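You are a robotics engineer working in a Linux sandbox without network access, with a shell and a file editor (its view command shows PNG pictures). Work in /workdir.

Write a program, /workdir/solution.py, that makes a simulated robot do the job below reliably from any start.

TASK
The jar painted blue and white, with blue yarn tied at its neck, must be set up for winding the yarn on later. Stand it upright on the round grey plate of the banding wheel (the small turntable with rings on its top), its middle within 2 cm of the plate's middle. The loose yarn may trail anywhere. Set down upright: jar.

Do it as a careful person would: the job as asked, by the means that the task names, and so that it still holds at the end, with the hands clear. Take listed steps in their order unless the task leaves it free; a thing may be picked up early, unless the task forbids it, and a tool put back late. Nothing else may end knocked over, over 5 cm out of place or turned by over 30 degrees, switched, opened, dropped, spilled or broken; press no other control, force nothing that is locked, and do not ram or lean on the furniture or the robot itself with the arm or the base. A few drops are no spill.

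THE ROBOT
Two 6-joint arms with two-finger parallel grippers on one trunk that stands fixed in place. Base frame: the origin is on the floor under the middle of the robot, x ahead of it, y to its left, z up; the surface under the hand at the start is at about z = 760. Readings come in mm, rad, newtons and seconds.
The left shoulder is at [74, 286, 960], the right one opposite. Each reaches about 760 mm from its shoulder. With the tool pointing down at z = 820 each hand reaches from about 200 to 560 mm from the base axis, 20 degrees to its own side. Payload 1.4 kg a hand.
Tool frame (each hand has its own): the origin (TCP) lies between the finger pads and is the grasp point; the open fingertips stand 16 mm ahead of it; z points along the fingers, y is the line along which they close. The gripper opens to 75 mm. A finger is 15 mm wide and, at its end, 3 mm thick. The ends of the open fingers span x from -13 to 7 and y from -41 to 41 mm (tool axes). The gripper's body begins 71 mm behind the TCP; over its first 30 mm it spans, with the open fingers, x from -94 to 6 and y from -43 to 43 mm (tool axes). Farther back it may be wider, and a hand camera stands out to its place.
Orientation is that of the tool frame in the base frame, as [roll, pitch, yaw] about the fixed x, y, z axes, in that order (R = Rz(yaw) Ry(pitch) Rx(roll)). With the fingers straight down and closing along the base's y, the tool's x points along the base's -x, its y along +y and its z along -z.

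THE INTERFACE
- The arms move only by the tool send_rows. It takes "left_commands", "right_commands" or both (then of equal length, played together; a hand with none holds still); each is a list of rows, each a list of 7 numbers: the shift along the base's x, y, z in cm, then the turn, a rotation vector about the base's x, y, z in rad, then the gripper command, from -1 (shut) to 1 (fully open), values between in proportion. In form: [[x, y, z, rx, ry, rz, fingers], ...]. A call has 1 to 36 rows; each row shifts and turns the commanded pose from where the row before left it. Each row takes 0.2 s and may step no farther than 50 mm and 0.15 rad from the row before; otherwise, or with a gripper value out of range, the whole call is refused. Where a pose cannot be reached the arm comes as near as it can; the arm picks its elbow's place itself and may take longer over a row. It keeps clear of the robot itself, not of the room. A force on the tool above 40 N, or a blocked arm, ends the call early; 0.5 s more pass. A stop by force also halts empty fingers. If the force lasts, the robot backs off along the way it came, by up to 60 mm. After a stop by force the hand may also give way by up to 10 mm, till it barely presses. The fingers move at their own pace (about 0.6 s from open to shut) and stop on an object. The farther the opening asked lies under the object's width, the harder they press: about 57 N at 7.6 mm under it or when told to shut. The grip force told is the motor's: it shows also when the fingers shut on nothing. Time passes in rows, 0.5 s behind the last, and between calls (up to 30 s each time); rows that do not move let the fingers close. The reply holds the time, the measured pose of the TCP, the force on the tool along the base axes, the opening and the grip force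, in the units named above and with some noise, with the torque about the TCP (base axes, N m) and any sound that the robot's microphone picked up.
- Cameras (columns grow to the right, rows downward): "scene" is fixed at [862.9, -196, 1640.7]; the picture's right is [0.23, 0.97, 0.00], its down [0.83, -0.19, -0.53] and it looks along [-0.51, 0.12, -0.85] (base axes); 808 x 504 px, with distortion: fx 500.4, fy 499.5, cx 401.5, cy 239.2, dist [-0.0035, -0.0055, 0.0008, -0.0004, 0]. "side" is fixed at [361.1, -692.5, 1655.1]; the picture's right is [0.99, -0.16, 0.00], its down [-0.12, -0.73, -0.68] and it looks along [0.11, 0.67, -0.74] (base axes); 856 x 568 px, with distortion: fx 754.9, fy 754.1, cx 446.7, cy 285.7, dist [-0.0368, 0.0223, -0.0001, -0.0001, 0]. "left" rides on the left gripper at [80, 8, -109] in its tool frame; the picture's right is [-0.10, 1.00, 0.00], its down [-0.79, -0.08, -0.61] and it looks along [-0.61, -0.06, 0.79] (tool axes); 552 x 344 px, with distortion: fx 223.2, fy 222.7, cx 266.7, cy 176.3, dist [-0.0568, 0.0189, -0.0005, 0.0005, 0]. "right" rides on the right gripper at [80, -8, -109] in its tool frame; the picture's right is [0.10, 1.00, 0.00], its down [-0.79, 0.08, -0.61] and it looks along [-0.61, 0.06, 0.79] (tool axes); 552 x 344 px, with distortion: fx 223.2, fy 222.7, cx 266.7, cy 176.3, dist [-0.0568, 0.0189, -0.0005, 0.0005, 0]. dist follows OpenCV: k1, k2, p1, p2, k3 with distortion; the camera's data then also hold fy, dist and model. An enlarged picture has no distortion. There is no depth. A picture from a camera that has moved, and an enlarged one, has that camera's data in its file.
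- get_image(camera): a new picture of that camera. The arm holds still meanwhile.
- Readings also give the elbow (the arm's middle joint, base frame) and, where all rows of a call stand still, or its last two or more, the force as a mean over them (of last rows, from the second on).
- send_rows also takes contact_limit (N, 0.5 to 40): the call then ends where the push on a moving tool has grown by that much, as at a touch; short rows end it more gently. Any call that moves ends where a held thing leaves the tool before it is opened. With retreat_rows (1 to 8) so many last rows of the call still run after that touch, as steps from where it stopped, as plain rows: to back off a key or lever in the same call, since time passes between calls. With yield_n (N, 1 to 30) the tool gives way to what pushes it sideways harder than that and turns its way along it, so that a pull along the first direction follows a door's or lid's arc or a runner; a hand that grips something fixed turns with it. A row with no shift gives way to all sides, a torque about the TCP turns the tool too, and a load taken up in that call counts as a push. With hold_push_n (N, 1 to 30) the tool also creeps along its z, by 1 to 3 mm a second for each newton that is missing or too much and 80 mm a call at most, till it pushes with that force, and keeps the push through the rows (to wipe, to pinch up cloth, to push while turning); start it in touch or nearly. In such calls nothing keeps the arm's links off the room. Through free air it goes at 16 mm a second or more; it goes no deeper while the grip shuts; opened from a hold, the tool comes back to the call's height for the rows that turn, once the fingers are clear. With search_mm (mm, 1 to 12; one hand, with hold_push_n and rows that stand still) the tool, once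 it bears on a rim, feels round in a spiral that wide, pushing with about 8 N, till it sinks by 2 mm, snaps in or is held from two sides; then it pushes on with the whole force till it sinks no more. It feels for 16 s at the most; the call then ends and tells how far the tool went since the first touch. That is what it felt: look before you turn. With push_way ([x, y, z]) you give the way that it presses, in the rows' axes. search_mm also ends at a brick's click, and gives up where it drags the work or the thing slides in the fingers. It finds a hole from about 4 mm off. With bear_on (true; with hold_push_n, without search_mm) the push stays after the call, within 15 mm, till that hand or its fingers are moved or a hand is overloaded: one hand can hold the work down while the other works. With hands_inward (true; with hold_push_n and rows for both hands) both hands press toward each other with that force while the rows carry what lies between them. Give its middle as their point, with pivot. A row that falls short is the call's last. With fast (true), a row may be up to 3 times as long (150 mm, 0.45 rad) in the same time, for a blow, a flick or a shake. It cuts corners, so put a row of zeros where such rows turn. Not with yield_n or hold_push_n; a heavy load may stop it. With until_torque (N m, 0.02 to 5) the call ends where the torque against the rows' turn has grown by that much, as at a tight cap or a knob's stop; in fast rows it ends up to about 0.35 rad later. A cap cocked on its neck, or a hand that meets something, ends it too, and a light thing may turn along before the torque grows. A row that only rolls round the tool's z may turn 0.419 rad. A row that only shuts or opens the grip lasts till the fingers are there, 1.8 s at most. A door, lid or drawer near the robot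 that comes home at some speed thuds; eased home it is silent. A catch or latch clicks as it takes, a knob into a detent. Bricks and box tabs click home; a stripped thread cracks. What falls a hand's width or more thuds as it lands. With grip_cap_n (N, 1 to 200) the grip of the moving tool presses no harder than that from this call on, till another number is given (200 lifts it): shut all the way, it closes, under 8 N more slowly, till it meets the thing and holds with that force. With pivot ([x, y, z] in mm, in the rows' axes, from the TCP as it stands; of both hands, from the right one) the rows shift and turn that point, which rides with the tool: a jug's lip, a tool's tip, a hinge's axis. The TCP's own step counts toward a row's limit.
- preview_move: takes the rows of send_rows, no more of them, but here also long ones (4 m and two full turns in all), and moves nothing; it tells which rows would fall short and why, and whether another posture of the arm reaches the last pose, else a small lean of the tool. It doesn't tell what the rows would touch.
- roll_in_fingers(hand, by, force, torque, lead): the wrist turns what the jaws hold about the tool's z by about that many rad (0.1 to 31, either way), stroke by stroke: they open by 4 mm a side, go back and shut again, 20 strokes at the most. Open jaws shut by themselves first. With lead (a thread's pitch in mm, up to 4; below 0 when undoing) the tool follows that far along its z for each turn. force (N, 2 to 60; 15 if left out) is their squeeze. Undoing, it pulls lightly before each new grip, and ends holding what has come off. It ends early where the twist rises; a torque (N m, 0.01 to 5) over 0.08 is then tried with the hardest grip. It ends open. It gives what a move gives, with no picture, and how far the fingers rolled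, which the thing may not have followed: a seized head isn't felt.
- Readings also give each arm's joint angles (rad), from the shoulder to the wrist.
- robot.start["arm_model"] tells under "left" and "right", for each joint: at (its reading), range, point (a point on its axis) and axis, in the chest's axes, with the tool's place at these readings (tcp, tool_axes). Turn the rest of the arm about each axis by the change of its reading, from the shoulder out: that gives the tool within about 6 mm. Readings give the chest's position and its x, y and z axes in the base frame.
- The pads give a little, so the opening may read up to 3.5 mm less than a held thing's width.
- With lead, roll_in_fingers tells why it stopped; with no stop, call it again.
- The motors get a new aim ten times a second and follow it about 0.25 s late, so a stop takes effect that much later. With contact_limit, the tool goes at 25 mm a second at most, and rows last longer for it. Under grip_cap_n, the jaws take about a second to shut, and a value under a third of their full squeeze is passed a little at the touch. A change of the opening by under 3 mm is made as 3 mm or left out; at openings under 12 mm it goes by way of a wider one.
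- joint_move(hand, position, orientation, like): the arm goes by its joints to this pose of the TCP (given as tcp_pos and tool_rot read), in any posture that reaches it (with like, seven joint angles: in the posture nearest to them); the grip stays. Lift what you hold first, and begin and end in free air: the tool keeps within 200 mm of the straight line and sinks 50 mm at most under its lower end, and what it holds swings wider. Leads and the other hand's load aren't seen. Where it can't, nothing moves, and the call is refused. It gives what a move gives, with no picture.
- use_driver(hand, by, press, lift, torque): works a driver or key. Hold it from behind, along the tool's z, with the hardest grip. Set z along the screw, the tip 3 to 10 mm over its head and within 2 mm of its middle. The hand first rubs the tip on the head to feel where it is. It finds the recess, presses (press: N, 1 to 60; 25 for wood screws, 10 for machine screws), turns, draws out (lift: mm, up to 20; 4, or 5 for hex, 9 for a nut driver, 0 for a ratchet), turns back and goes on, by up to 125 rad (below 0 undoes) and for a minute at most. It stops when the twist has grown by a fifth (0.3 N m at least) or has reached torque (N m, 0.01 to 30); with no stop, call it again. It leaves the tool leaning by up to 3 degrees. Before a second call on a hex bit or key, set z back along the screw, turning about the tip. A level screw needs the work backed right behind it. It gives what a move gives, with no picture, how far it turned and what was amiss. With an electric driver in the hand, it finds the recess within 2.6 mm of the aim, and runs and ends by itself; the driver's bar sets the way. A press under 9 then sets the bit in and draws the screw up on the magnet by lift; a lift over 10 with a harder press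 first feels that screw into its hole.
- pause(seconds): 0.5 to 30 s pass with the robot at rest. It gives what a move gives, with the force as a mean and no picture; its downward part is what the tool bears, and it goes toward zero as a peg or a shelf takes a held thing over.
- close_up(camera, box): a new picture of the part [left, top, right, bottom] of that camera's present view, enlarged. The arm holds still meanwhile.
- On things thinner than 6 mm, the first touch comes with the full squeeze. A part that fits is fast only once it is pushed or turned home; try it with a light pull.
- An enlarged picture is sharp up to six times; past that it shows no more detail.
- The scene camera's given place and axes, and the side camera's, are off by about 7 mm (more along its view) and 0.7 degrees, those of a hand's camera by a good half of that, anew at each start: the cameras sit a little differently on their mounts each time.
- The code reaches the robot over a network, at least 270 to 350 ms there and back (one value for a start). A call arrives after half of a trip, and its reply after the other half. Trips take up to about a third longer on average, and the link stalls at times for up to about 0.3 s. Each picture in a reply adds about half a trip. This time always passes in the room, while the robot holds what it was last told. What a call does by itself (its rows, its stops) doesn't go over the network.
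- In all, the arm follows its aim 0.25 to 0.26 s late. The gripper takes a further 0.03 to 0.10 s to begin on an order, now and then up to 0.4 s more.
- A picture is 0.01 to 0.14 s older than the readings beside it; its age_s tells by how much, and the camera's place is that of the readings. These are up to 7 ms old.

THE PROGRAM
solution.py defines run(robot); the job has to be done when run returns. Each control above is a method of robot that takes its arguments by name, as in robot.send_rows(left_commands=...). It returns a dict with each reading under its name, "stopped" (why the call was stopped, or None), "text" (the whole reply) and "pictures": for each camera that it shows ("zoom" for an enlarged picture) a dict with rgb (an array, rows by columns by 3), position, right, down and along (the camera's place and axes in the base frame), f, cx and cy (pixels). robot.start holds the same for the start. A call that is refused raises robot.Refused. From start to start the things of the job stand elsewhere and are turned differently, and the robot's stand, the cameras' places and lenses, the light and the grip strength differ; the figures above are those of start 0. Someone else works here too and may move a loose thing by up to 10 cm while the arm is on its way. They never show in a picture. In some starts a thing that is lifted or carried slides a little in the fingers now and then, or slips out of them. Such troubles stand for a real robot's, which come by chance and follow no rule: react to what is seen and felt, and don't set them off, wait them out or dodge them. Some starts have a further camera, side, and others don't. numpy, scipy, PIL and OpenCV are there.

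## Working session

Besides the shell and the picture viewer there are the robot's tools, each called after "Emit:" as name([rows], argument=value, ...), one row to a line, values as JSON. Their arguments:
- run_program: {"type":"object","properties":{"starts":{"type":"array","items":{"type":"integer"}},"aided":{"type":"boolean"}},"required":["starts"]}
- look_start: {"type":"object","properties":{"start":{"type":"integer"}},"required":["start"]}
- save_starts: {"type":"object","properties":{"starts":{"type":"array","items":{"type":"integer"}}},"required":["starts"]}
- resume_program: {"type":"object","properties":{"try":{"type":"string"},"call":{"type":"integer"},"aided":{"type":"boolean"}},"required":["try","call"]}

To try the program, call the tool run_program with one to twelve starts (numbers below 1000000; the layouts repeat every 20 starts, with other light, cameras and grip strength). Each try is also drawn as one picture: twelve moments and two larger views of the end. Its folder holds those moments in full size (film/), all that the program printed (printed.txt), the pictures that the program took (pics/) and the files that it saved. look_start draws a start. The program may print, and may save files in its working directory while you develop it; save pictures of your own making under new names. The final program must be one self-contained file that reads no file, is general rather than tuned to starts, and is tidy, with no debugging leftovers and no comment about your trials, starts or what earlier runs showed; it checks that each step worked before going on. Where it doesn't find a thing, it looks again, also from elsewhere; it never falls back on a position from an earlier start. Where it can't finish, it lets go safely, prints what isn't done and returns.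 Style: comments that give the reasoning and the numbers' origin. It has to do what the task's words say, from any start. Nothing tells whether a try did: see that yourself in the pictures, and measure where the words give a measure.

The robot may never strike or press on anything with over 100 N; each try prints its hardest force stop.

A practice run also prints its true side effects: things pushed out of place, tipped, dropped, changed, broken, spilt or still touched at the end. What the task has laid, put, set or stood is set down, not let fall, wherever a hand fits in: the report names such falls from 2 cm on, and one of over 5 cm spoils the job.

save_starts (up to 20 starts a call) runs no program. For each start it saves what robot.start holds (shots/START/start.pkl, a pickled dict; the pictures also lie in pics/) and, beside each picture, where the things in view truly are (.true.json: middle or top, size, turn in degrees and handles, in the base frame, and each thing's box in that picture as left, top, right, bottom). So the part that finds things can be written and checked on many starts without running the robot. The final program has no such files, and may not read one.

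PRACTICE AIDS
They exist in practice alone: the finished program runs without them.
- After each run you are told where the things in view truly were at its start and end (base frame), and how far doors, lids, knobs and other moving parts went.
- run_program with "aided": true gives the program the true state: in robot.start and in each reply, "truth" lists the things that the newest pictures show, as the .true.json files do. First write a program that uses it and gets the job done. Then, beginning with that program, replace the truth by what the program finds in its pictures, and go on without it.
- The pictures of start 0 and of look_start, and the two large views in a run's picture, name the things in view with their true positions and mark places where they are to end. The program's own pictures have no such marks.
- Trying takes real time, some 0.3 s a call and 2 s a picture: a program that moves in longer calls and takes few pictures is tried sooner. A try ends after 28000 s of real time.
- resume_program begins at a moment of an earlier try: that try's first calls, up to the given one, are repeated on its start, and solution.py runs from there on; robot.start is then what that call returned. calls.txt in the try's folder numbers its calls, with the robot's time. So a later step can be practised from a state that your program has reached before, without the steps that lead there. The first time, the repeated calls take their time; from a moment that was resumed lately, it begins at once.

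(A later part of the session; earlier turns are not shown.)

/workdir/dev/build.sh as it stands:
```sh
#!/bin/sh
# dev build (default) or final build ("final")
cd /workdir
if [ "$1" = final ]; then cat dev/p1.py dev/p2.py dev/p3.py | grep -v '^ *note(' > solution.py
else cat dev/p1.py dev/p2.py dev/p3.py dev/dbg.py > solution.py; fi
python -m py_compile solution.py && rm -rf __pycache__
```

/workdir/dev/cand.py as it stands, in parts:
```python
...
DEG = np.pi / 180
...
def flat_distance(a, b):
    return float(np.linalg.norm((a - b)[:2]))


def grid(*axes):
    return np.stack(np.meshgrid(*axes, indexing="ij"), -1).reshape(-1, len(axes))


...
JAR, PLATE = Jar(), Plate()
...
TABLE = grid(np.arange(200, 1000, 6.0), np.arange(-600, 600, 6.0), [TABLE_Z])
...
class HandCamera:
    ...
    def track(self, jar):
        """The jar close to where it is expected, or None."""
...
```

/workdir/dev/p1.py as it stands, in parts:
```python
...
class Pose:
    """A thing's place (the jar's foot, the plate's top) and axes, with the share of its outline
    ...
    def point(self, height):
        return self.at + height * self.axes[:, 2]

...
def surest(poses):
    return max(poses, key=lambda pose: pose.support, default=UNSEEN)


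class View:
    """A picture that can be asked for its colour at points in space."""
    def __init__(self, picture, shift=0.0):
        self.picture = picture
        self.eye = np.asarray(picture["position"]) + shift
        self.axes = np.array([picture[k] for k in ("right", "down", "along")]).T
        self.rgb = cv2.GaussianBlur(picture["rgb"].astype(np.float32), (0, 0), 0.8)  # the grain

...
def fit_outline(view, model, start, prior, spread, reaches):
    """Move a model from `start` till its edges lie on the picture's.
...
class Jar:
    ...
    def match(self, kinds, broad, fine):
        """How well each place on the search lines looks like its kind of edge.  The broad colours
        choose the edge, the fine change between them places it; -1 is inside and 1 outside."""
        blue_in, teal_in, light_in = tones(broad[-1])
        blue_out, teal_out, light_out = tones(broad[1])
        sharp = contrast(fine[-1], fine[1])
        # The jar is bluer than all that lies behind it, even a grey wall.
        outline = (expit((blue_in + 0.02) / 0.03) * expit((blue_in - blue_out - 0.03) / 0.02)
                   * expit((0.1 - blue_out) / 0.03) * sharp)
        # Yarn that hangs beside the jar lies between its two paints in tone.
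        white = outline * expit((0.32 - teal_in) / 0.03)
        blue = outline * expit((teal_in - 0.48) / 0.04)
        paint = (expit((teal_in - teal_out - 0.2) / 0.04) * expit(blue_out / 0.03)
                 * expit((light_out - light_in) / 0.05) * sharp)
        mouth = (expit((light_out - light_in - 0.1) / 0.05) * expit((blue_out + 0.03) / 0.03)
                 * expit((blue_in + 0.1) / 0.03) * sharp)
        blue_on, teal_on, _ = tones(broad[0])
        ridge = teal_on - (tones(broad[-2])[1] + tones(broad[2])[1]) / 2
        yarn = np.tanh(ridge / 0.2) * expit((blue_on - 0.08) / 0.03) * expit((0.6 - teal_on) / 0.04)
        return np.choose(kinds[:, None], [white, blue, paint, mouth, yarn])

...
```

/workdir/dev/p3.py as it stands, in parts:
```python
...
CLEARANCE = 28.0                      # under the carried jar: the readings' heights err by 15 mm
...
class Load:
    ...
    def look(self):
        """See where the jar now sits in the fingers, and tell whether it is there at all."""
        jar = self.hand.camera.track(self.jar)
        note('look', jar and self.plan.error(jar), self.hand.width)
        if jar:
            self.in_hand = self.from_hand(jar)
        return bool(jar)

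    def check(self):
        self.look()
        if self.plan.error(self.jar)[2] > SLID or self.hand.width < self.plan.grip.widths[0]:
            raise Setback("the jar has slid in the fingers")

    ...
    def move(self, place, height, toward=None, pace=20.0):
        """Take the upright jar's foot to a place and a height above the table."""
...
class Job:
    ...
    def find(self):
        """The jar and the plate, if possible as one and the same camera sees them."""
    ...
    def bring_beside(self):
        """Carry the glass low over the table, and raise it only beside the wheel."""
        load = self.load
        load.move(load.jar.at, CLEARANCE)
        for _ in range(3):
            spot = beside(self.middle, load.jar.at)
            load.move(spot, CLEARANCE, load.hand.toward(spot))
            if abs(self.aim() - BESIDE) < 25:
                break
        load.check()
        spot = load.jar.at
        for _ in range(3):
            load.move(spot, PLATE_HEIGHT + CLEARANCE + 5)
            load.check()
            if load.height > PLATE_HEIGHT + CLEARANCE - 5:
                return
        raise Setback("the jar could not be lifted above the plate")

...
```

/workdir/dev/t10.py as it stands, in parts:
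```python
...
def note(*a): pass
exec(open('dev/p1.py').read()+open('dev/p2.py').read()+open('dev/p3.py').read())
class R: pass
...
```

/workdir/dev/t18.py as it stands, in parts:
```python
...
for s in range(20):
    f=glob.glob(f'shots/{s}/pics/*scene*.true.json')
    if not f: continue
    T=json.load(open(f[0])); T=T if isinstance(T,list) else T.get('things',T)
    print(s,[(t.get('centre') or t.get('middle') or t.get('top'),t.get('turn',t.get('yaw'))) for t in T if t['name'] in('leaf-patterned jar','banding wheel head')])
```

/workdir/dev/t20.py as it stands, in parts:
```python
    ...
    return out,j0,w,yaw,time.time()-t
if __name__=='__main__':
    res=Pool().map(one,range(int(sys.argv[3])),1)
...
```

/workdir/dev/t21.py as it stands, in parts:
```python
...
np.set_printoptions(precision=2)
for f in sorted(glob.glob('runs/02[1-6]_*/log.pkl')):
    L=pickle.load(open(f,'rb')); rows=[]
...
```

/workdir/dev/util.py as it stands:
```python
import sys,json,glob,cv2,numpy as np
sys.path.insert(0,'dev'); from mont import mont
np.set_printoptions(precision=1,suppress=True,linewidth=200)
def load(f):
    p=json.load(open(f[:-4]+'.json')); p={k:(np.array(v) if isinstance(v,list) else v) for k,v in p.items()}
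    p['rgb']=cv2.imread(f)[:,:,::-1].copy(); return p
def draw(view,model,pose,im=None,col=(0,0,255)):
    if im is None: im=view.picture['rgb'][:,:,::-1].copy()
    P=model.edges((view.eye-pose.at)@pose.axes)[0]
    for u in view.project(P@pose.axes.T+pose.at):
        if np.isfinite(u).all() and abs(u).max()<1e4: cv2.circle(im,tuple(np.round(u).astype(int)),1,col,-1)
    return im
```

```bash
cd /workdir; cat > dev/t22.py <<'E'
from util import *; import pickle,types,re
from multiprocessing import Pool
np.set_printoptions(precision=2)
base=open('dev/p1.py').read()
old='''expit((blue_in - blue_out - 0.03) / 0.02)
                   * expit((0.1 - blue_out) / 0.03) * sharp)'''
V={'old':old,
 'sum':'expit((blue_in + teal_in - blue_out - teal_out - 0.04) / 0.025) * expit((0.1 - blue_out) / 0.03) * sharp)',
 'max':'expit((blue_in - blue_out + np.clip(teal_in - teal_out, 0, 0.06) - 0.03) / 0.02) * expit((0.1 - blue_out) / 0.03) * sharp)',
 'max13':'expit((blue_in - blue_out + np.clip(teal_in - teal_out, 0, 0.06) - 0.03) / 0.02) * expit((0.13 - blue_out) / 0.03) * sharp)',
}
assert old in base
M={}
for k,v in V.items():
    m=types.ModuleType(k); sys.modules[k]=m; exec(base.replace(old,v),m.__dict__); M[k]=m
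def one(f):
    out=[]
    L=pickle.load(open(f,'rb'))
    for n,(pic,eye,a0,A0,a,A,sup,tcp,TA) in enumerate(L):
        row=[]
        for k,m in M.items():
            v=m.View(pic,eye-pic['position']); pr=m.Pose(a0,A0)
            fit=lambda o:m.fit_outline(v,m.JAR,m.Pose(a0+o,A0),pr,(15,15,1.5*m.DEG,5*m.DEG),(14,10,7,5,4,3,2))
            b=fit(0)
            if b.support<0.55: b=m.surest([b,*map(fit,np.r_[10*np.eye(3),-10*np.eye(3)])])
            row.append([b.support,np.linalg.norm(b.point(121)-pr.point(121)),*((b.point(110)-tcp)@TA)])
        out.append((f.split('/')[1],n,sup,np.array(row)))
    return out
if __name__=='__main__':
    res=sum(Pool(2).map(one,sorted(glob.glob('runs/02[1-6]_*/log.pkl')),1),[])
    pickle.dump((list(V),res),open('dev/t22.pkl','wb'))
E
cat > dev/t23.py <<'E'
import pickle,numpy as np
np.set_printoptions(precision=2,suppress=True,linewidth=200)
V,res=pickle.load(open('dev/t22.pkl','rb'))
pos=np.array([r[3] for r in res if r[2]>0]); neg=[r for r in res if r[2]==0]
print(V,len(pos),len(neg))
for q in (0,1,5,25,50): print('sup pct',q,np.percentile(pos[:,:,0],q,axis=0))
held=pos[np.linalg.norm(pos[:,0,2:],axis=1)<14]
print('held lateral rms',len(held),np.sqrt((held[:,:,3]**2).mean(0)),'step rms',np.sqrt((held[:,:,1]**2).mean(0)))
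print('moved vs old pct',np.percentile(np.linalg.norm(pos[:,:,2:]-pos[:,:1,2:],axis=2),[50,95,100],axis=0))
for r in neg:
    if r[3][:,0].max()>0.2: print(r[0],r[1],r[3][:,0],r[3][:,1])
E
export OMP_NUM_THREADS=1 OPENBLAS_NUM_THREADS=1; time python dev/t22.py; python dev/t23.py
```

```text
['old', 'sum', 'max', 'max13'] 564 43
sup pct 0 [0.08 0.07 0.08 0.08]
sup pct 1 [0.09 0.1  0.1  0.12]
sup pct 5 [0.38 0.4  0.4  0.41]
sup pct 25 [0.56 0.59 0.59 0.6 ]
sup pct 50 [0.64 0.67 0.67 0.67]
held lateral rms 207 [1.26 1.23 1.5  1.57] step rms [1.95 3.02 2.38 3.05]
moved vs old pct [[ 0.    0.21  0.15  0.18]
 [ 0.    1.33  0.98  1.01]
 [ 0.   45.67 35.12 31.04]]
022_start34 7 [0.21 0.21 0.21 0.22] [14.39 14.55 14.27 14.23]
022_start36 10 [0.08 0.1  0.33 0.33] [ 7.32 13.31 31.41 31.42]
022_start45 7 [0.31 0.27 0.26 0.26] [24.68 24.06 25.58 24.89]
024_start34 7 [0.22 0.18 0.16 0.16] [24.32 24.92 24.84 23.88]
026_start13066 10 [0.2  0.2  0.22 0.23] [15.96 18.37  9.71 18.76]
026_start48804 13 [0.22 0.22 0.22 0.19] [22.41 22.68 22.73 22.67]
026_start7381 4 [0.26 0.4  0.4  0.41] [4.73 1.26 1.14 1.28]
real	1m53.188s
user	3m28.468s
sys	0m0.295s
```

```bash
cd /workdir; cat > dev/t24.py <<'E'
from t22 import *
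def one(f):
    T=json.load(open(f[:-4]+'.true.json')); T=T if isinstance(T,list) else T.get('things',T)
    d=f.split('/')[1]
    for g in glob.glob(f'shots/{d}/pics/*.true.json'):
        TT=json.load(open(g)); TT=TT if isinstance(TT,list) else TT.get('things',TT)
        for t in TT:
            if t['name']=='leaf-patterned jar': c=np.array(t['centre'])
    row=[]
    for k in ('old','sum'):
        m=M[k]; v=m.View(load(f)); TABLE=m.grid(np.arange(200,1000,6.),np.arange(-600,600,6.),[760.])
        j=m.JAR.find(v,TABLE,(50,7,m.DEG))
        false=m.JAR.find(v,TABLE[np.linalg.norm((TABLE-c)[:,:2],axis=1)>170],(50,7,m.DEG))
        row+= [j.support,m.flat_distance(j.at,c),false.support*(m.flat_distance(false.at,c)>60)]
    return row
if __name__=='__main__':
    r=np.array(Pool(2).map(one,sorted(glob.glob('shots/*/pics/*scene.png')+glob.glob('shots/*/pics/*side.png')),1))
    print(len(r)); print(np.percentile(r,[0,10,50,90,100],axis=0))
    V_,res=pickle.load(open('dev/t22.pkl','rb'))
    pos=np.array([x[3] for x in res if x[3][0,0]>0.28])
    print(np.percentile(pos[:,:,0],[0,1,5],axis=0)); print(np.percentile(np.linalg.norm(pos[:,:,2:]-pos[:,:1,2:],axis=2),[50,95,99,100],axis=0))
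E
export OMP_NUM_THREADS=1 OPENBLAS_NUM_THREADS=1; time python dev/t24.py
```

```text
40
[[ 0.63  0.26  0.04  0.59  0.44  0.03]
 [ 0.66  3.03  0.06  0.65  3.03  0.06]
 [ 0.75  8.38  0.1   0.75  8.59  0.1 ]
 [ 0.84 15.2   0.14  0.85 15.24  0.13]
 [ 0.88 17.54  0.22  0.88 17.58  0.21]]
[[0.31 0.25 0.26 0.26]
 [0.37 0.38 0.38 0.39]
 [0.41 0.47 0.47 0.47]]
[[ 0.    0.2   0.15  0.18]
 [ 0.    1.03  0.84  0.91]
 [ 0.    1.83  2.1   2.07]
 [ 0.   10.33 10.14  9.44]]
real	0m37.381s
user	1m9.241s
sys	0m0.811s
```

```bash
cd /workdir; python - <<'E'
p=open('dev/p1.py').read()
a='''        # The jar is bluer than all that lies behind it, even a grey wall.
        outline = (expit((blue_in + 0.02) / 0.03) * expit((blue_in - blue_out - 0.03) / 0.02)
                   * expit((0.1 - blue_out) / 0.03) * sharp)
'''
b='''        # The jar is bluer than all that lies behind it, even a grey wall.  In the shade the cloth
        # tints it green, so its blue is set against red.
        bluer = blue_in + teal_in - blue_out - teal_out
        outline = (expit((blue_in + 0.02) / 0.03) * expit((bluer - 0.04) / 0.025)
                   * expit((0.1 - blue_out) / 0.03) * sharp)
'''
assert a in p
open('dev/p1.py','w').write(p.replace(a,b))
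E
dev/build.sh
```

```text
(no output)
```

Emit:
run_program(starts=[305512,87653,912334,4455,718276,166697,53318,829999,21891,13066])

```text
start 305512: the program ran to its end; ended at 134 s after 92 calls; force stops 0; side effects: none; picture: runs/027_start305512/film.png
truly, at the start (base frame, mm): leaf-patterned jar middle [541.0, -49.0, 827.0], turned -146.0 degrees; banding wheel top [445.0, 49.0, 820.0], turned -135.0 degrees; banding wheel head middle [445.0, 49.0, 814.0], turned to -0.0 degrees (shut 0.0, open 360.0); banding wheel middle [445.0, 49.0, 781.0], turned -135.0 degrees; length of yarn middle [523.0, -129.0, 772.0]; pearl flower middle [291.0, -424.0, 762.0], turned -135.0 degrees; pearl flower middle [278.0, -436.0, 762.0], turned -118.0 degrees; pearl flower middle [305.0, -438.0, 762.0], turned -50.0 degrees; pearl flower middle [265.0, -449.0, 762.0], turned -101.0 degrees; pearl flower middle [292.0, -450.0, 762.0], turned -33.0 degrees; pearl flower middle [319.0, -452.0, 762.0], turned 35.0 degrees; pearl flower middle [252.0, -462.0, 762.0], turned -84.0 degrees; pearl flower middle [279.0, -463.0, 762.0], turned -16.0 degrees; backing card middle [279.0, -463.0, 760.0], turned -135.0 degrees; pearl flower middle [306.0, -465.0, 762.0], turned 52.0 degrees
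truly, at the end (base frame, mm): leaf-patterned jar middle [446.0, 53.0, 888.0], turned -137.0 degrees; banding wheel top [445.0, 49.0, 820.0], turned -137.0 degrees; glue gun switch middle [255.0, -650.0, 854.0], slid to 0.0 (shut 0.0, open 13.0); pearl flower middle [252.0, -462.0, 762.0], turned -84.0 degrees; pearl flower middle [240.0, -474.0, 762.0], turned -67.0 degrees; pearl flower middle [267.0, -476.0, 762.0], turned 1.0 degrees; pearl flower middle [265.0, -449.0, 762.0], turned -101.0 degrees; pearl flower middle [254.0, -489.0, 762.0], turned 18.0 degrees; pearl flower middle [279.0, -463.0, 762.0], turned -16.0 degrees; pearl flower middle [281.0, -490.0, 762.0], turned 86.0 degrees; pearl flower middle [278.0, -436.0, 762.0], turned -118.0 degrees; pearl flower middle [268.0, -503.0, 762.0], turned 103.0 degrees; backing card middle [279.0, -463.0, 760.0], turned -135.0 degrees; pearl flower middle [292.0, -450.0, 762.0], turned -33.0 degrees; pearl flower middle [293.0, -477.0, 762.0], turned 69.0 degrees; pearl flower middle [306.0, -465.0, 762.0], turned 52.0 degrees
truly, parts that move: banding wheel head turns from 0 (shut) to 360 (open) degrees: -0 at the start, -1.8 to -0 on the way, -1.8 at the end; glue gun switch slides from 0 (shut) to 13 (open) mm: 0 at the start, 0 to 0 on the way, 0 at the end
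Done: the jar stands 5 mm from the plate's middle.

start 87653: the program ran to its end; ended at 130 s after 89 calls; force stops 0; side effects: none; picture: runs/027_start87653/film.png
truly, at the start (base frame, mm): leaf-patterned jar middle [537.0, -55.0, 827.0], turned 58.0 degrees; banding wheel top [445.0, 50.0, 820.0], turned -135.0 degrees; banding wheel head middle [445.0, 50.0, 814.0], turned to -0.0 degrees (shut 0.0, open 360.0); banding wheel middle [445.0, 50.0, 781.0], turned -135.0 degrees; pearl flower middle [291.0, -424.0, 762.0], turned -135.0 degrees; pearl flower middle [278.0, -436.0, 762.0], turned -118.0 degrees; length of yarn middle [569.0, -213.0, 767.0]; pearl flower middle [305.0, -438.0, 762.0], turned -50.0 degrees; pearl flower middle [265.0, -449.0, 762.0], turned -101.0 degrees; pearl flower middle [292.0, -450.0, 762.0], turned -33.0 degrees; pearl flower middle [319.0, -452.0, 762.0], turned 35.0 degrees; pearl flower middle [279.0, -463.0, 762.0], turned -16.0 degrees; pearl flower middle [253.0, -462.0, 762.0], turned -84.0 degrees; backing card middle [279.0, -463.0, 760.0], turned -135.0 degrees; pearl flower middle [306.0, -465.0, 762.0], turned 52.0 degrees; pearl flower middle [267.0, -476.0, 762.0], turned 1.0 degrees
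truly, at the end (base frame, mm): leaf-patterned jar middle [448.0, 52.0, 888.0], turned 40.0 degrees; banding wheel top [445.0, 50.0, 820.0], turned -134.0 degrees; glue gun switch middle [255.0, -650.0, 854.0], slid to 0.0 (shut 0.0, open 13.0); pearl flower middle [240.0, -474.0, 762.0], turned -67.0 degrees; pearl flower middle [254.0, -489.0, 762.0], turned 18.0 degrees; pearl flower middle [253.0, -462.0, 762.0], turned -84.0 degrees; pearl flower middle [267.0, -476.0, 762.0], turned 1.0 degrees; pearl flower middle [265.0, -449.0, 762.0], turned -101.0 degrees; pearl flower middle [268.0, -503.0, 762.0], turned 103.0 degrees; pearl flower middle [279.0, -463.0, 762.0], turned -16.0 degrees; pearl flower middle [294.0, -477.0, 762.0], turned 69.0 degrees; backing card middle [279.0, -463.0, 760.0], turned -135.0 degrees; pearl flower middle [278.0, -436.0, 762.0], turned -118.0 degrees; wooden heart middle [176.0, -480.0, 762.0], turned -135.0 degrees; pearl flower middle [291.0, -424.0, 762.0], turned -135.0 degrees; glue gun middle [253.0, -645.0, 808.0], turned 120.0 degrees
truly, parts that move: banding wheel head turns from 0 (shut) to 360 (open) degrees: -0 at the start, -0.5 to 1.2 on the way, 1.2 at the end; glue gun trigger turns from 0 (shut) to 22 (open) degrees: -0 at the start, -0 to -0 on the way, -0 at the end; leaf punch lever turns from 0 (shut) to 14 (open) degrees: -0 at the start, -0 to -0 on the way, -0 at the end; glue gun switch slides from 0 (shut) to 13 (open) mm: 0 at the start, 0 to 0 on the way, 0 at the end
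Done: the jar stands 3 mm from the plate's middle.

start 912334: the program ran to its end; ended at 135 s after 92 calls; force stops 0; side effects: none; picture: runs/027_start912334/film.png
truly, at the start (base frame, mm): leaf-patterned jar middle [552.0, -58.0, 827.0], turned 162.0 degrees; banding wheel top [410.0, 14.0, 820.0], turned -135.0 degrees; banding wheel head middle [410.0, 14.0, 814.0], turned to -0.0 degrees (shut 0.0, open 360.0); banding wheel middle [410.0, 14.0, 781.0], turned -135.0 degrees; pearl flower middle [255.0, -459.0, 762.0], turned -135.0 degrees; pearl flower middle [269.0, -473.0, 762.0], turned -50.0 degrees; pearl flower middle [243.0, -472.0, 762.0], turned -118.0 degrees; pearl flower middle [257.0, -486.0, 762.0], turned -33.0 degrees; pearl flower middle [284.0, -487.0, 762.0], turned 35.0 degrees; pearl flower middle [230.0, -484.0, 762.0], turned -101.0 degrees; pearl flower middle [271.0, -500.0, 762.0], turned 52.0 degrees; pearl flower middle [244.0, -498.0, 762.0], turned -16.0 degrees; backing card middle [244.0, -498.0, 760.0], turned -135.0 degrees; pearl flower middle [217.0, -497.0, 762.0], turned -84.0 degrees; pearl flower middle [258.0, -513.0, 762.0], turned 69.0 degrees; pearl flower middle [231.0, -511.0, 762.0], turned 1.0 degrees
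truly, at the end (base frame, mm): leaf-patterned jar middle [413.0, 12.0, 888.0], turned 141.0 degrees; pearl flower middle [243.0, -472.0, 762.0], turned -118.0 degrees; pearl flower middle [255.0, -459.0, 762.0], turned -135.0 degrees; pearl flower middle [257.0, -486.0, 762.0], turned -33.0 degrees; pearl flower middle [269.0, -473.0, 762.0], turned -50.0 degrees; pearl flower middle [230.0, -484.0, 762.0], turned -101.0 degrees; pearl flower middle [244.0, -498.0, 762.0], turned -16.0 degrees; pearl flower middle [271.0, -500.0, 762.0], turned 52.0 degrees; pearl flower middle [284.0, -487.0, 762.0], turned 35.0 degrees; pearl flower middle [217.0, -497.0, 762.0], turned -84.0 degrees; backing card middle [244.0, -498.0, 760.0], turned -135.0 degrees; pearl flower middle [258.0, -513.0, 762.0], turned 69.0 degrees; pearl flower middle [231.0, -511.0, 762.0], turned 1.0 degrees; pearl flower middle [245.0, -525.0, 762.0], turned 86.0 degrees; pearl flower middle [204.0, -510.0, 762.0], turned -67.0 degrees; pearl flower middle [219.0, -524.0, 762.0], turned 18.0 degrees
truly, parts that move: banding wheel head turns from 0 (shut) to 360 (open) degrees: -0 at the start, -0 to 0.7 on the way, 0.7 at the end
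Done: the jar stands 4 mm from the plate's middle.

start 4455: the program ran to its end; ended at 137 s after 92 calls; force stops 0; side effects: none; picture: runs/027_start4455/film.png
truly, at the start (base frame, mm): leaf-patterned jar middle [544.0, -34.0, 827.0], turned 152.0 degrees; banding wheel top [410.0, 14.0, 820.0], turned -135.0 degrees; banding wheel head middle [410.0, 14.0, 814.0], turned to -0.0 degrees (shut 0.0, open 360.0); banding wheel middle [410.0, 14.0, 781.0], turned -135.0 degrees; pearl flower middle [255.0, -459.0, 762.0], turned -135.0 degrees; pearl flower middle [269.0, -473.0, 762.0], turned -50.0 degrees; pearl flower middle [284.0, -487.0, 762.0], turned 35.0 degrees; pearl flower middle [257.0, -486.0, 762.0], turned -33.0 degrees; pearl flower middle [271.0, -500.0, 762.0], turned 52.0 degrees; backing card middle [244.0, -498.0, 760.0], turned -135.0 degrees; pearl flower middle [258.0, -513.0, 762.0], turned 69.0 degrees
truly, at the end (base frame, mm): leaf-patterned jar middle [413.0, 12.0, 888.0], turned 141.0 degrees; banding wheel top [410.0, 14.0, 820.0], turned -135.0 degrees; pearl flower middle [243.0, -472.0, 762.0], turned -118.0 degrees; pearl flower middle [255.0, -459.0, 762.0], turned -135.0 degrees; pearl flower middle [257.0, -486.0, 762.0], turned -33.0 degrees; pearl flower middle [269.0, -473.0, 762.0], turned -50.0 degrees; pearl flower middle [230.0, -484.0, 762.0], turned -101.0 degrees; pearl flower middle [244.0, -498.0, 762.0], turned -16.0 degrees; pearl flower middle [271.0, -500.0, 762.0], turned 52.0 degrees; pearl flower middle [217.0, -497.0, 762.0], turned -84.0 degrees; backing card middle [244.0, -498.0, 760.0], turned -135.0 degrees; pearl flower middle [258.0, -513.0, 762.0], turned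 69.0 degrees; pearl flower middle [231.0, -511.0, 762.0], turned 1.0 degrees; pearl flower middle [245.0, -525.0, 762.0], turned 86.0 degrees; pearl flower middle [204.0, -510.0, 762.0], turned -67.0 degrees; pearl flower middle [219.0, -524.0, 762.0], turned 18.0 degrees
truly, parts that move: banding wheel head turns from 0 (shut) to 360 (open) degrees: -0 at the start, -0.2 to -0 on the way, -0.2 at the end; glue gun switch slides from 0 (shut) to 13 (open) mm: 0 at the start, 0 to 0 on the way, 0 at the end
Done: the jar stands 5 mm from the plate's middle.

start 718276: the program ran to its end; ended at 147 s after 90 calls; force stops 0; side effects: none; picture: runs/027_start718276/film.png
truly, at the start (base frame, mm): leaf-patterned jar middle [583.0, -38.0, 829.0], turned -84.0 degrees; banding wheel top [445.0, 50.0, 820.0], turned -135.0 degrees; banding wheel head middle [445.0, 50.0, 814.0], turned to -0.0 degrees (shut 0.0, open 360.0); banding wheel middle [445.0, 50.0, 781.0], turned -135.0 degrees; length of yarn middle [530.0, -132.0, 768.0]; pearl flower middle [291.0, -424.0, 762.0], turned -135.0 degrees; pearl flower middle [278.0, -436.0, 762.0], turned -118.0 degrees; pearl flower middle [305.0, -438.0, 762.0], turned -50.0 degrees; pearl flower middle [265.0, -449.0, 762.0], turned -101.0 degrees; pearl flower middle [292.0, -450.0, 762.0], turned -33.0 degrees; pearl flower middle [319.0, -452.0, 762.0], turned 35.0 degrees; pearl flower middle [279.0, -463.0, 762.0], turned -16.0 degrees; pearl flower middle [253.0, -462.0, 762.0], turned -84.0 degrees; pearl flower middle [306.0, -465.0, 762.0], turned 52.0 degrees; backing card middle [279.0, -463.0, 760.0], turned -135.0 degrees; pearl flower middle [267.0, -476.0, 762.0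], turned 1.0 degrees
truly, at the end (base frame, mm): leaf-patterned jar middle [449.0, 48.0, 888.0], turned -37.0 degrees; glue gun switch middle [255.0, -650.0, 854.0], slid to 0.0 (shut 0.0, open 13.0); pearl flower middle [240.0, -474.0, 762.0], turned -67.0 degrees; pearl flower middle [253.0, -462.0, 762.0], turned -84.0 degrees; pearl flower middle [254.0, -489.0, 762.0], turned 18.0 degrees; pearl flower middle [267.0, -476.0, 762.0], turned 1.0 degrees; pearl flower middle [265.0, -449.0, 762.0], turned -101.0 degrees; pearl flower middle [279.0, -463.0, 762.0], turned -16.0 degrees; pearl flower middle [268.0, -503.0, 762.0], turned 103.0 degrees; pearl flower middle [281.0, -490.0, 762.0], turned 86.0 degrees; pearl flower middle [294.0, -477.0, 762.0], turned 69.0 degrees; backing card middle [279.0, -463.0, 760.0], turned -135.0 degrees; pearl flower middle [278.0, -436.0, 762.0], turned -118.0 degrees; pearl flower middle [292.0, -450.0, 762.0], turned -33.0 degrees; pearl flower middle [306.0, -465.0, 762.0], turned 52.0 degrees; pearl flower middle [291.0, -424.0, 762.0], turned -135.0 degrees
truly, parts that move: banding wheel head turns from 0 (shut) to 360 (open) degrees: -0 at the start, -5.4 to -0 on the way, -0.6 at the end; glue gun switch slides from 0 (shut) to 13 (open) mm: 0 at the start, 0 to 0 on the way, 0 at the end
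Done: the jar stands 3 mm from the plate's middle.

start 166697: the program ran to its end; ended at 140 s after 91 calls; force stops 0; side effects: none; picture: runs/027_start166697/film.png
truly, at the start (base frame, mm): leaf-patterned jar middle [622.0, -119.0, 827.0], turned 149.0 degrees; banding wheel top [410.0, 14.0, 820.0], turned -135.0 degrees; banding wheel head middle [410.0, 14.0, 814.0], turned to -0.0 degrees (shut 0.0, open 360.0); banding wheel middle [410.0, 14.0, 781.0], turned -135.0 degrees; pearl flower middle [255.0, -459.0, 762.0], turned -135.0 degrees; pearl flower middle [269.0, -473.0, 762.0], turned -50.0 degrees; pearl flower middle [243.0, -472.0, 762.0], turned -118.0 degrees; pearl flower middle [257.0, -486.0, 762.0], turned -33.0 degrees; pearl flower middle [284.0, -487.0, 762.0], turned 35.0 degrees; pearl flower middle [230.0, -484.0, 762.0], turned -101.0 degrees; pearl flower middle [271.0, -500.0, 762.0], turned 52.0 degrees; pearl flower middle [244.0, -498.0, 762.0], turned -16.0 degrees; backing card middle [244.0, -498.0, 760.0], turned -135.0 degrees; pearl flower middle [217.0, -497.0, 762.0], turned -84.0 degrees; pearl flower middle [258.0, -513.0, 762.0], turned 69.0 degrees; pearl flower middle [231.0, -511.0, 762.0], turned 1.0 degrees
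truly, at the end (base frame, mm): leaf-patterned jar middle [411.0, 16.0, 888.0], turned -146.0 degrees; banding wheel top [410.0, 14.0, 820.0], turned -136.0 degrees; pearl flower middle [243.0, -472.0, 762.0], turned -118.0 degrees; pearl flower middle [257.0, -486.0, 762.0], turned -33.0 degrees; pearl flower middle [255.0, -459.0, 762.0], turned -135.0 degrees; pearl flower middle [230.0, -484.0, 762.0], turned -101.0 degrees; pearl flower middle [269.0, -473.0, 762.0], turned -50.0 degrees; pearl flower middle [244.0, -498.0, 762.0], turned -16.0 degrees; pearl flower middle [271.0, -500.0, 762.0], turned 52.0 degrees; pearl flower middle [217.0, -497.0, 762.0], turned -84.0 degrees; pearl flower middle [284.0, -487.0, 762.0], turned 35.0 degrees; backing card middle [244.0, -498.0, 760.0], turned -135.0 degrees; pearl flower middle [258.0, -513.0, 762.0], turned 69.0 degrees; pearl flower middle [231.0, -511.0, 762.0], turned 1.0 degrees; pearl flower middle [245.0, -525.0, 762.0], turned 86.0 degrees; pearl flower middle [204.0, -510.0, 762.0], turned -67.0 degrees
truly, parts that move: banding wheel head turns from 0 (shut) to 360 (open) degrees: -0 at the start, -1.4 to -0 on the way, -1.4 at the end; white tea light button slides from 0 (shut) to 2 (open) mm: -0 at the start, -0 to -0 on the way, -0 at the end; yellow tea light button slides from 0 (shut) to 2 (open) mm: -0 at the start, -0 to -0 on the way, -0 at the end; pink tea light button slides from 0 (shut) to 2 (open) mm: -0 at the start, -0 to -0 on the way, -0 at the end
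Done: the jar stands 2 mm from the plate's middle.

start 53318: the program ran to its end; ended at 141 s after 91 calls; force stops 0; side effects: none; picture: runs/027_start53318/film.png
truly, at the start (base frame, mm): leaf-patterned jar middle [672.0, -75.0, 827.0], turned 179.0 degrees; banding wheel top [445.0, 50.0, 820.0], turned -135.0 degrees; banding wheel head middle [445.0, 50.0, 814.0], turned to -0.0 degrees (shut 0.0, open 360.0); banding wheel middle [445.0, 50.0, 781.0], turned -135.0 degrees; pearl flower middle [291.0, -424.0, 762.0], turned -135.0 degrees; pearl flower middle [278.0, -436.0, 762.0], turned -118.0 degrees; pearl flower middle [305.0, -438.0, 762.0], turned -50.0 degrees; pearl flower middle [292.0, -450.0, 762.0], turned -33.0 degrees; pearl flower middle [265.0, -449.0, 762.0], turned -101.0 degrees; pearl flower middle [319.0, -452.0, 762.0], turned 35.0 degrees; pearl flower middle [279.0, -463.0, 762.0], turned -16.0 degrees; pearl flower middle [306.0, -465.0, 762.0], turned 52.0 degrees; pearl flower middle [253.0, -462.0, 762.0], turned -84.0 degrees; backing card middle [279.0, -463.0, 760.0], turned -135.0 degrees; pearl flower middle [294.0, -477.0, 762.0], turned 69.0 degrees; pearl flower middle [267.0, -476.0, 762.0], turned 1.0 degrees
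truly, at the end (base frame, mm): leaf-patterned jar middle [446.0, 52.0, 888.0], turned -140.0 degrees; banding wheel top [445.0, 50.0, 820.0], turned -136.0 degrees; glue gun switch middle [255.0, -650.0, 854.0], slid to 0.0 (shut 0.0, open 13.0); pearl flower middle [253.0, -462.0, 762.0], turned -84.0 degrees; pearl flower middle [240.0, -474.0, 762.0], turned -67.0 degrees; pearl flower middle [267.0, -476.0, 762.0], turned 1.0 degrees; pearl flower middle [254.0, -489.0, 762.0], turned 18.0 degrees; pearl flower middle [265.0, -449.0, 762.0], turned -101.0 degrees; pearl flower middle [279.0, -463.0, 762.0], turned -16.0 degrees; pearl flower middle [281.0, -490.0, 762.0], turned 86.0 degrees; pearl flower middle [268.0, -503.0, 762.0], turned 103.0 degrees; pearl flower middle [278.0, -436.0, 762.0], turned -118.0 degrees; backing card middle [279.0, -463.0, 760.0], turned -135.0 degrees; pearl flower middle [292.0, -450.0, 762.0], turned -33.0 degrees; pearl flower middle [294.0, -477.0, 762.0], turned 69.0 degrees; pearl flower middle [306.0, -465.0, 762.0], turned 52.0 degrees
truly, parts that move: banding wheel head turns from 0 (shut) to 360 (open) degrees: -0 at the start, -2.6 to -0 on the way, -0.6 at the end; white tea light button slides from 0 (shut) to 2 (open) mm: -0 at the start, -0 to -0 on the way, -0 at the end; yellow tea light button slides from 0 (shut) to 2 (open) mm: -0 at the start, -0 to -0 on the way, -0 at the end; pink tea light button slides from 0 (shut) to 2 (open) mm: -0 at the start, -0 to -0 on the way, -0 at the end; glue gun switch slides from 0 (shut) to 13 (open) mm: 0 at the start, 0 to 0 on the way, 0 at the end
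Done: the jar stands 3 mm from the plate's middle.

start 829999: the program ran to its end; ended at 138 s after 90 calls; force stops 0; side effects: none; picture: runs/027_start829999/film.png
truly, at the start (base frame, mm): leaf-patterned jar middle [649.0, -35.0, 827.0], turned 178.0 degrees; banding wheel top [445.0, 50.0, 820.0], turned -135.0 degrees; banding wheel head middle [445.0, 50.0, 814.0], turned to -0.0 degrees (shut 0.0, open 360.0); banding wheel middle [445.0, 50.0, 781.0], turned -135.0 degrees; pearl flower middle [291.0, -424.0, 762.0], turned -135.0 degrees; pearl flower middle [278.0, -436.0, 762.0], turned -118.0 degrees; pearl flower middle [305.0, -438.0, 762.0], turned -50.0 degrees; pearl flower middle [292.0, -450.0, 762.0], turned -33.0 degrees; pearl flower middle [265.0, -449.0, 762.0], turned -101.0 degrees; pearl flower middle [319.0, -452.0, 762.0], turned 35.0 degrees; pearl flower middle [279.0, -463.0, 762.0], turned -16.0 degrees; pearl flower middle [306.0, -465.0, 762.0], turned 52.0 degrees; pearl flower middle [253.0, -462.0, 762.0], turned -84.0 degrees; backing card middle [279.0, -463.0, 760.0], turned -135.0 degrees; pearl flower middle [294.0, -477.0, 762.0], turned 69.0 degrees; pearl flower middle [267.0, -476.0, 762.0], turned 1.0 degrees
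truly, at the end (base frame, mm): leaf-patterned jar middle [446.0, 52.0, 888.0], turned -145.0 degrees; banding wheel top [445.0, 50.0, 820.0], turned -135.0 degrees; glue gun switch middle [255.0, -650.0, 854.0], slid to 0.0 (shut 0.0, open 13.0); pearl flower middle [253.0, -462.0, 762.0], turned -84.0 degrees; pearl flower middle [240.0, -474.0, 762.0], turned -67.0 degrees; pearl flower middle [267.0, -476.0, 762.0], turned 1.0 degrees; pearl flower middle [265.0, -449.0, 762.0], turned -101.0 degrees; pearl flower middle [254.0, -489.0, 762.0], turned 18.0 degrees; pearl flower middle [279.0, -463.0, 762.0], turned -16.0 degrees; pearl flower middle [278.0, -436.0, 762.0], turned -118.0 degrees; pearl flower middle [281.0, -490.0, 762.0], turned 86.0 degrees; backing card middle [279.0, -463.0, 760.0], turned -135.0 degrees; pearl flower middle [292.0, -450.0, 762.0], turned -33.0 degrees; pearl flower middle [268.0, -503.0, 762.0], turned 103.0 degrees; pearl flower middle [294.0, -477.0, 762.0], turned 69.0 degrees; pearl flower middle [306.0, -465.0, 762.0], turned 52.0 degrees
truly, parts that move: banding wheel head turns from 0 (shut) to 360 (open) degrees: -0 at the start, -0.4 to 0.8 on the way, -0.1 at the end; white tea light button slides from 0 (shut) to 2 (open) mm: -0 at the start, -0 to -0 on the way, -0 at the end; glue gun switch slides from 0 (shut) to 13 (open) mm: 0 at the start, 0 to 0 on the way, 0 at the end
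Done: the jar stands 3 mm from the plate's middle.

start 21891: the program ran to its end; ended at 262 s after 162 calls; force stops 0; side effects: none; picture: runs/027_start21891/film.png
truly, at the start (base frame, mm): leaf-patterned jar middle [656.0, -58.0, 827.0], turned 42.0 degrees; banding wheel top [410.0, 14.0, 820.0], turned -135.0 degrees; banding wheel head middle [410.0, 14.0, 814.0], turned to -0.0 degrees (shut 0.0, open 360.0); banding wheel middle [410.0, 14.0, 781.0], turned -135.0 degrees; pearl flower middle [269.0, -473.0, 762.0], turned -50.0 degrees; length of yarn middle [641.0, -219.0, 767.0]; pearl flower middle [284.0, -487.0, 762.0], turned 35.0 degrees; pearl flower middle [271.0, -500.0, 762.0], turned 52.0 degrees; backing card middle [244.0, -499.0, 760.0], turned -135.0 degrees
truly, at the end (base frame, mm): leaf-patterned jar middle [410.0, 16.0, 888.0], turned 42.0 degrees; banding wheel top [410.0, 14.0, 820.0], turned -134.0 degrees; pearl flower middle [243.0, -472.0, 762.0], turned -118.0 degrees; pearl flower middle [255.0, -459.0, 762.0], turned -135.0 degrees; pearl flower middle [257.0, -486.0, 762.0], turned -33.0 degrees; pearl flower middle [269.0, -473.0, 762.0], turned -50.0 degrees; pearl flower middle [230.0, -484.0, 762.0], turned -101.0 degrees; pearl flower middle [244.0, -499.0, 762.0], turned -16.0 degrees; pearl flower middle [284.0, -487.0, 762.0], turned 35.0 degrees; pearl flower middle [217.0, -497.0, 762.0], turned -84.0 degrees; backing card middle [244.0, -499.0, 760.0], turned -135.0 degrees; pearl flower middle [258.0, -513.0, 762.0], turned 69.0 degrees; pearl flower middle [231.0, -511.0, 762.0], turned 1.0 degrees; pearl flower middle [245.0, -525.0, 762.0], turned 86.0 degrees; pearl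 flower middle [204.0, -510.0, 762.0], turned -67.0 degrees; pearl flower middle [218.0, -524.0, 762.0], turned 18.0 degrees
truly, parts that move: banding wheel head turns from 0 (shut) to 360 (open) degrees: -0 at the start, -3.3 to 0.6 on the way, 0.6 at the end; white tea light button slides from 0 (shut) to 2 (open) mm: -0 at the start, -0 to -0 on the way, -0 at the end; glue gun switch slides from 0 (shut) to 13 (open) mm: 0 at the start, 0 to 0 on the way, 0 at the end; hot-melt rod in the glue gun slides from 0 (shut) to 46 (open) mm: 0 at the start, 0 to 0 on the way, 0 at the end; glue gun trigger turns from 0 (shut) to 22 (open) degrees: -0 at the start, -0 to -0 on the way, -0 at the end; leaf punch lever turns from 0 (shut) to 14 (open) degrees: -0 at the start, -0 to -0 on the way, -0 at the end
Setback: the jar has slid in the fingers.
Done: the jar stands 2 mm from the plate's middle.

start 13066: the program ran to its end; ended at 143 s after 91 calls; force stops 0; side effects: none; picture: runs/027_start13066/film.png
truly, at the start (base frame, mm): leaf-patterned jar middle [672.0, 13.0, 827.0], turned 16.0 degrees; banding wheel top [481.0, 85.0, 820.0], turned -135.0 degrees; banding wheel head middle [481.0, 85.0, 814.0], turned to -0.0 degrees (shut 0.0, open 360.0); banding wheel middle [481.0, 85.0, 781.0], turned -135.0 degrees; length of yarn middle [572.0, -56.0, 768.0]; pearl flower middle [326.0, -388.0, 762.0], turned -135.0 degrees; pearl flower middle [313.0, -401.0, 762.0], turned -118.0 degrees; pearl flower middle [340.0, -402.0, 762.0], turned -50.0 degrees; pearl flower middle [301.0, -414.0, 762.0], turned -101.0 degrees; pearl flower middle [327.0, -415.0, 762.0], turned -33.0 degrees; pearl flower middle [288.0, -426.0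, 762.0], turned -84.0 degrees; pearl flower middle [354.0, -416.0, 762.0], turned 35.0 degrees; pearl flower middle [315.0, -428.0, 762.0], turned -16.0 degrees; backing card middle [315.0, -428.0, 760.0], turned -135.0 degrees; pearl flower middle [342.0, -429.0, 762.0], turned 52.0 degrees; pearl flower middle [275.0, -439.0, 762.0], turned -67.0 degrees
truly, at the end (base frame, mm): leaf-patterned jar middle [485.0, 88.0, 888.0], turned 40.0 degrees; banding wheel top [481.0, 85.0, 820.0], turned -132.0 degrees; glue gun switch middle [291.0, -614.0, 854.0], slid to 0.0 (shut 0.0, open 13.0); glue gun middle [288.0, -610.0, 808.0], turned 120.0 degrees; hot-melt rod in the glue gun middle [319.0, -664.0, 856.0], slid to 0.0 (shut 0.0, open 46.0); wooden heart middle [212.0, -445.0, 762.0], turned -135.0 degrees; pearl flower middle [275.0, -439.0, 762.0], turned -67.0 degrees; pearl flower middle [289.0, -453.0, 762.0], turned 18.0 degrees; pearl flower middle [303.0, -467.0, 762.0], turned 103.0 degrees; pearl flower middle [288.0, -426.0, 762.0], turned -84.0 degrees; wooden star middle [179.0, -485.0, 762.0], turned -110.0 degrees; pearl flower middle [302.0, -440.0, 762.0], turned 1.0 degrees; pearl flower middle [316.0, -455.0, 762.0], turned 86.0 degrees; pearl flower middle [301.0, -414.0, 762.0], turned -101.0 degrees; pearl flower middle [315.0, -428.0, 762.0], turned -16.0 degrees; pearl flower middle [329.0, -442.0, 762.0], turned 69.0 degrees
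truly, parts that move: banding wheel head turns from 0 (shut) to 360 (open) degrees: -0 at the start, -0 to 4.3 on the way, 3.4 at the end; white tea light button slides from 0 (shut) to 2 (open) mm: -0 at the start, -0 to -0 on the way, -0 at the end; glue gun switch slides from 0 (shut) to 13 (open) mm: 0 at the start, 0 to 0 on the way, 0 at the end; hot-melt rod in the glue gun slides from 0 (shut) to 46 (open) mm: 0 at the start, 0 to 0 on the way, 0 at the end
Done: the jar stands 4 mm from the plate's middle.
```

```bash
cd /workdir/runs; for d in 027_*; do echo "$d $(grep ' plan ' $d/trace.txt | cut -c7-40 | tr '\n' '|') sinks $(grep -c ' sink ' $d/trace.txt) minsup $(grep ' track ' $d/trace.txt | head -9 | grep -o 's0\.[0-9]*' | sort | head -1)"; done; cut -c1-150 027_start21891/trace.txt | grep -v "plate s\| way \|approach\|sided" | sed -n '9,62p'
```

```text
027_start13066 plan right 105.0 70.0 -5.7 None | sinks 6 minsup s0.38
027_start166697 plan right 105.0 50.0 -39.1 None | sinks 7 minsup s0.61
027_start21891 plan right 105.0 60.0 18.5 None |plan right 105.0 50.0 -3.6 None | sinks 12 minsup s0.07
027_start305512 plan right 105.0 55.0 6.7 None | sinks 6 minsup s0.57
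027_start4455 plan left 105.0 50.0 10.8 None | sinks 6 minsup s0.56
027_start53318 plan right 105.0 60.0 -19.0 None | sinks 6 minsup s0.57
027_start718276 plan left 105.0 50.0 -44.2 None | sinks 5 minsup s0.48
027_start829999 plan right 105.0 65.0 -16.8 None | sinks 6 minsup s0.54
027_start87653 plan right 105.0 55.0 34.8 None | sinks 6 minsup s0.58
027_start912334 plan left 105.0 50.0 16.6 None | sinks 6 minsup s0.66
 38.2 sink [-1.7  1.2 31. ] 74.9 
 39.9 sink [ 2.  -0.4 25.9] 74.9 
 41.6 sink [ 1.1 -0.1 20.1] 74.9 
 43.4 sink [ 0.2  0.3 13.2] 74.9 
 45.1 sink [0.3 0.5 6.5] 74.9 
 46.8 sink [-0.8  0.2 -1.9] 74.9 
 48.5 track <[651.5 -51.2 763.9] t[ 0.5 -2.2] s0.54> [ 1.4  1.3 -0.7] 
 48.5 look [-2.4  0.1 -1.2] 71.6 
 55.5 carry [ -8.   -1.5 -10.7] 0.4 71.6 
 57.2 carry [ -6.3  -1.  -11.1] 1.3 71.6 
 59.0 carry [ -5.4  -1.3 -10.7] 2.6 71.6 
 60.7 carry [-1.8 -1.1 -9.4] 5.2 71.6 
 62.4 carry [-0.5  0.2 -6.9] 10.3 71.6 
 62.4 track <[656.5 -53.1 775.5] t[ 1.2 -1.4] s0.52> [0.3 1.3 0.4] 
 62.4 look [-3.3 -0.6 -1.6] 71.6 
 65.2 carry [ 8.9  2.3 16.4] 44.4 65.2 
 69.7 carry [12.5 -3.8 13.8] 41.8 65.2 
 69.7 track <[576.1 -28.6 794.7] t[-2.1 -0.7] s0.07> [ -1.9  -1.5 -11.9] 
 69.7 look None 65.2 
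Setback: the jar has slid in the fingers.
 79.4 carry [ 6.9  4.2 13.5] 41.5 65.2 
 81.5 carry [6.2 3.8 5.8] 41.3 65.2 
 83.4 carry [3.7 2.5 5.7] 41.0 65.2 
 85.1 carry [2.3 2.5 5.9] 40.9 65.2 
 86.9 carry [1.9 2.2 5.7] 40.6 65.2 
 88.8 carry [1.8 1.5 5.6] 40.1 65.2 
 90.5 carry [1.7 1.7 5.7] 39.8 65.2 
 92.2 carry [2.1 1.6 5.3] 39.2 65.2 
 93.9 carry [2.9 2.3 5.7] 38.9 65.2 
 95.7 carry [4.3 3.  5.9] 38.8 65.2 
 97.4 carry [4.5 3.  5.6] 38.4 65.2 
 99.2 carry [5.1 2.8 5.9] 38.2 65.2 
105.2 carry [-14.7 -11.9 -23.7] 14.1 74.9 
107.3 carry [-3.5 -2.2 -0.1] 26.1 74.9 
109.1 carry [ -3.3  -2.2 -10.3] 27.8 74.9 
110.8 carry [1.7 1.7 0.2] 39.9 74.9 
112.5 carry [0.4 0.6 0. ] 51.9 74.9 
114.2 carry [-1.   0.5  1.3] 65.2 74.9 
116.0 carry [ 0.4  1.6 -0.1] 77.1 74.9 
116.0 track <[554.9 -27.2 839.9] t[-4.2 -1.5] s0.07> [-2.6 10.  -1.9] 
116.0 look None 74.9 
130.6 survey <[561.6 -38.  757.6] t[ 0.2 -0.2] s0.83> <[403.6  13.4 822.3] t[0.4 0. ] s0.92> <[562.7 -40.4 760.2] t[-0.2  0.2] s0.79> <[404.6  11.8 82
143.8 track <[568.2 -29.4 762.5] t[ 0.9 -1.9] s0.73> [-4.1 -2.2  2.8] 
143.8 far <[568.2 -29.4 762.5] t[ 0.9 -1.9] s0.73> [-4.1  0.8  1.8] 0.8 
143.8 plan right 105.0 50.0 -3.6 None 
151.2 track <[566.6 -30.2 762.6] t[ 1. -2.] s0.70> [-1.4 -1.   0.1] 
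154.7 track <[566.6 -31.8 762.1] t[ 1.3 -1.9] s0.65> [ 0.8 -1.4 -0.5] 
157.6 track <[566.5 -31.6 761.9] t[ 1.1 -2.3] s0.67> [-0.7 -0.6 -0.2] 
160.2 track <[565.7 -31.5 761.8] t[ 1.2 -2.6] s0.70> [-0.4 -0.4 -0.1] 
162.5 sink [-0.6  0.  34.9] 74.9 
164.2 sink [ 2.  -0.  29.8] 74.9 
165.9 sink [ 0.7  0.3 21.7] 74.9 
167.7 sink [-0.2 -0.4 14.1] 74.9 
169.4 sink [-0.  -0.   6.4] 74.9 
```

```bash
cd /workdir; cat > dev/t25.py <<'E'
from util import *; from p1 import *; import pickle
for f in sorted(glob.glob('runs/02[2-7]_*/log.pkl')):
    L=pickle.load(open(f,'rb'))
    for n,(pic,eye,a0,A0,a,A,sup,tcp,TA) in enumerate(L):
        if sup>0 or (n==len(L)-1 and not f.startswith('runs/027')): continue
        v=View(pic,eye-pic['position']); out=[]
        for d in (22,):
            pr=Pose(a0-d*A0[:,2],A0)
            fit=lambda o:fit_outline(v,JAR,Pose(pr.at+o,A0),pr,(15,15,1.5*DEG,5*DEG),(14,10,7,5,4,3,2))
            b=fit(0)
            if b.support<0.55: b=surest([b,*map(fit,np.r_[10*np.eye(3),-10*np.eye(3)])])
            out.append('%.2f %s'%(b.support,b.point(121)-a0-121*A0[:,2]))
        print(f.split('/')[1],n,len(L),out)
E
python dev/t25.py
```

```text
022_start34 7 19 ['0.65 [  1.3   1.  -44.8]']
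022_start41 7 19 ['0.07 [ 16.8  -0.5 -18.6]']
022_start45 7 19 ['0.75 [  3.9   2.2 -41.4]']
023_start524203 7 19 ['0.56 [  5.4   0.1 -45.9]']
024_start1 7 19 ['0.46 [  9.3  -3.1 -48.9]']
024_start34 7 19 ['0.65 [ -0.5  -0.5 -47.8]']
026_start48804 7 40 ['0.09 [  2.9   5.2 -31.2]']
026_start48804 13 40 ['0.71 [ -4.3  -2.4 -47.4]']
026_start48804 21 40 ['0.70 [  2.7   0.9 -39.7]']
026_start48804 22 40 ['0.09 [ 17.1  -0.3 -29.4]']
026_start48804 28 40 ['0.24 [ -9.1  -5.1 -30.1]']
026_start7381 4 24 ['0.40 [-1.  1. -1.]']
026_start7381 12 24 ['0.33 [ -6.4  -4.3 -49.8]']
027_start13066 10 11 ['0.26 [ -2.    0.2 -43.2]']
027_start166697 10 11 ['0.16 [  4.   -0.2 -30.7]']
027_start21891 7 20 ['0.53 [  0.2   0.5 -40.9]']
027_start21891 8 20 ['0.13 [ 16.6   7.9 -41.1]']
027_start21891 19 20 ['0.23 [  5.3   5.7 -46.8]']
027_start305512 11 12 ['0.13 [ 13.6   7.1 -26.5]']
027_start4455 11 12 ['0.19 [ -1.6   0.  -44.6]']
027_start53318 10 11 ['0.24 [ 12.6  12.3 -40.1]']
027_start718276 10 11 ['0.66 [ -1.8  -2.9 -52. ]']
027_start829999 10 11 ['0.71 [ -0.7   3.5 -46.7]']
027_start87653 10 11 ['0.73 [ -1.8  -7.  -46.6]']
027_start912334 10 11 ['0.44 [  0.1   4.8 -47.4]']
```

```bash
cd /workdir; python - <<'E'
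p=open('dev/p3.py').read()
def rep(a,b):
    global p
    assert p.count(a)==1,(p.count(a),a)
    p=p.replace(a,b)
rep('''        jar = self.hand.camera.track(self.jar)
        note('look',''','''        jar = self.hand.camera.track(self.jar)
        if not jar and self.held:
            # Off the shoulder, the fingers may still have caught the neck some 30 mm higher up.
            jar = self.hand.camera.track(replace(self.jar, at=self.jar.point(-30)))
        note('look',''')
rep('''        load.move(load.jar.at, CLEARANCE)
        for _ in range(3):
''','''        load.move(load.jar.at, CLEARANCE)
        load.check()
        for _ in range(3):
''')
open('dev/p3.py','w').write(p)
E
dev/build.sh
```

```text
(no output)
```

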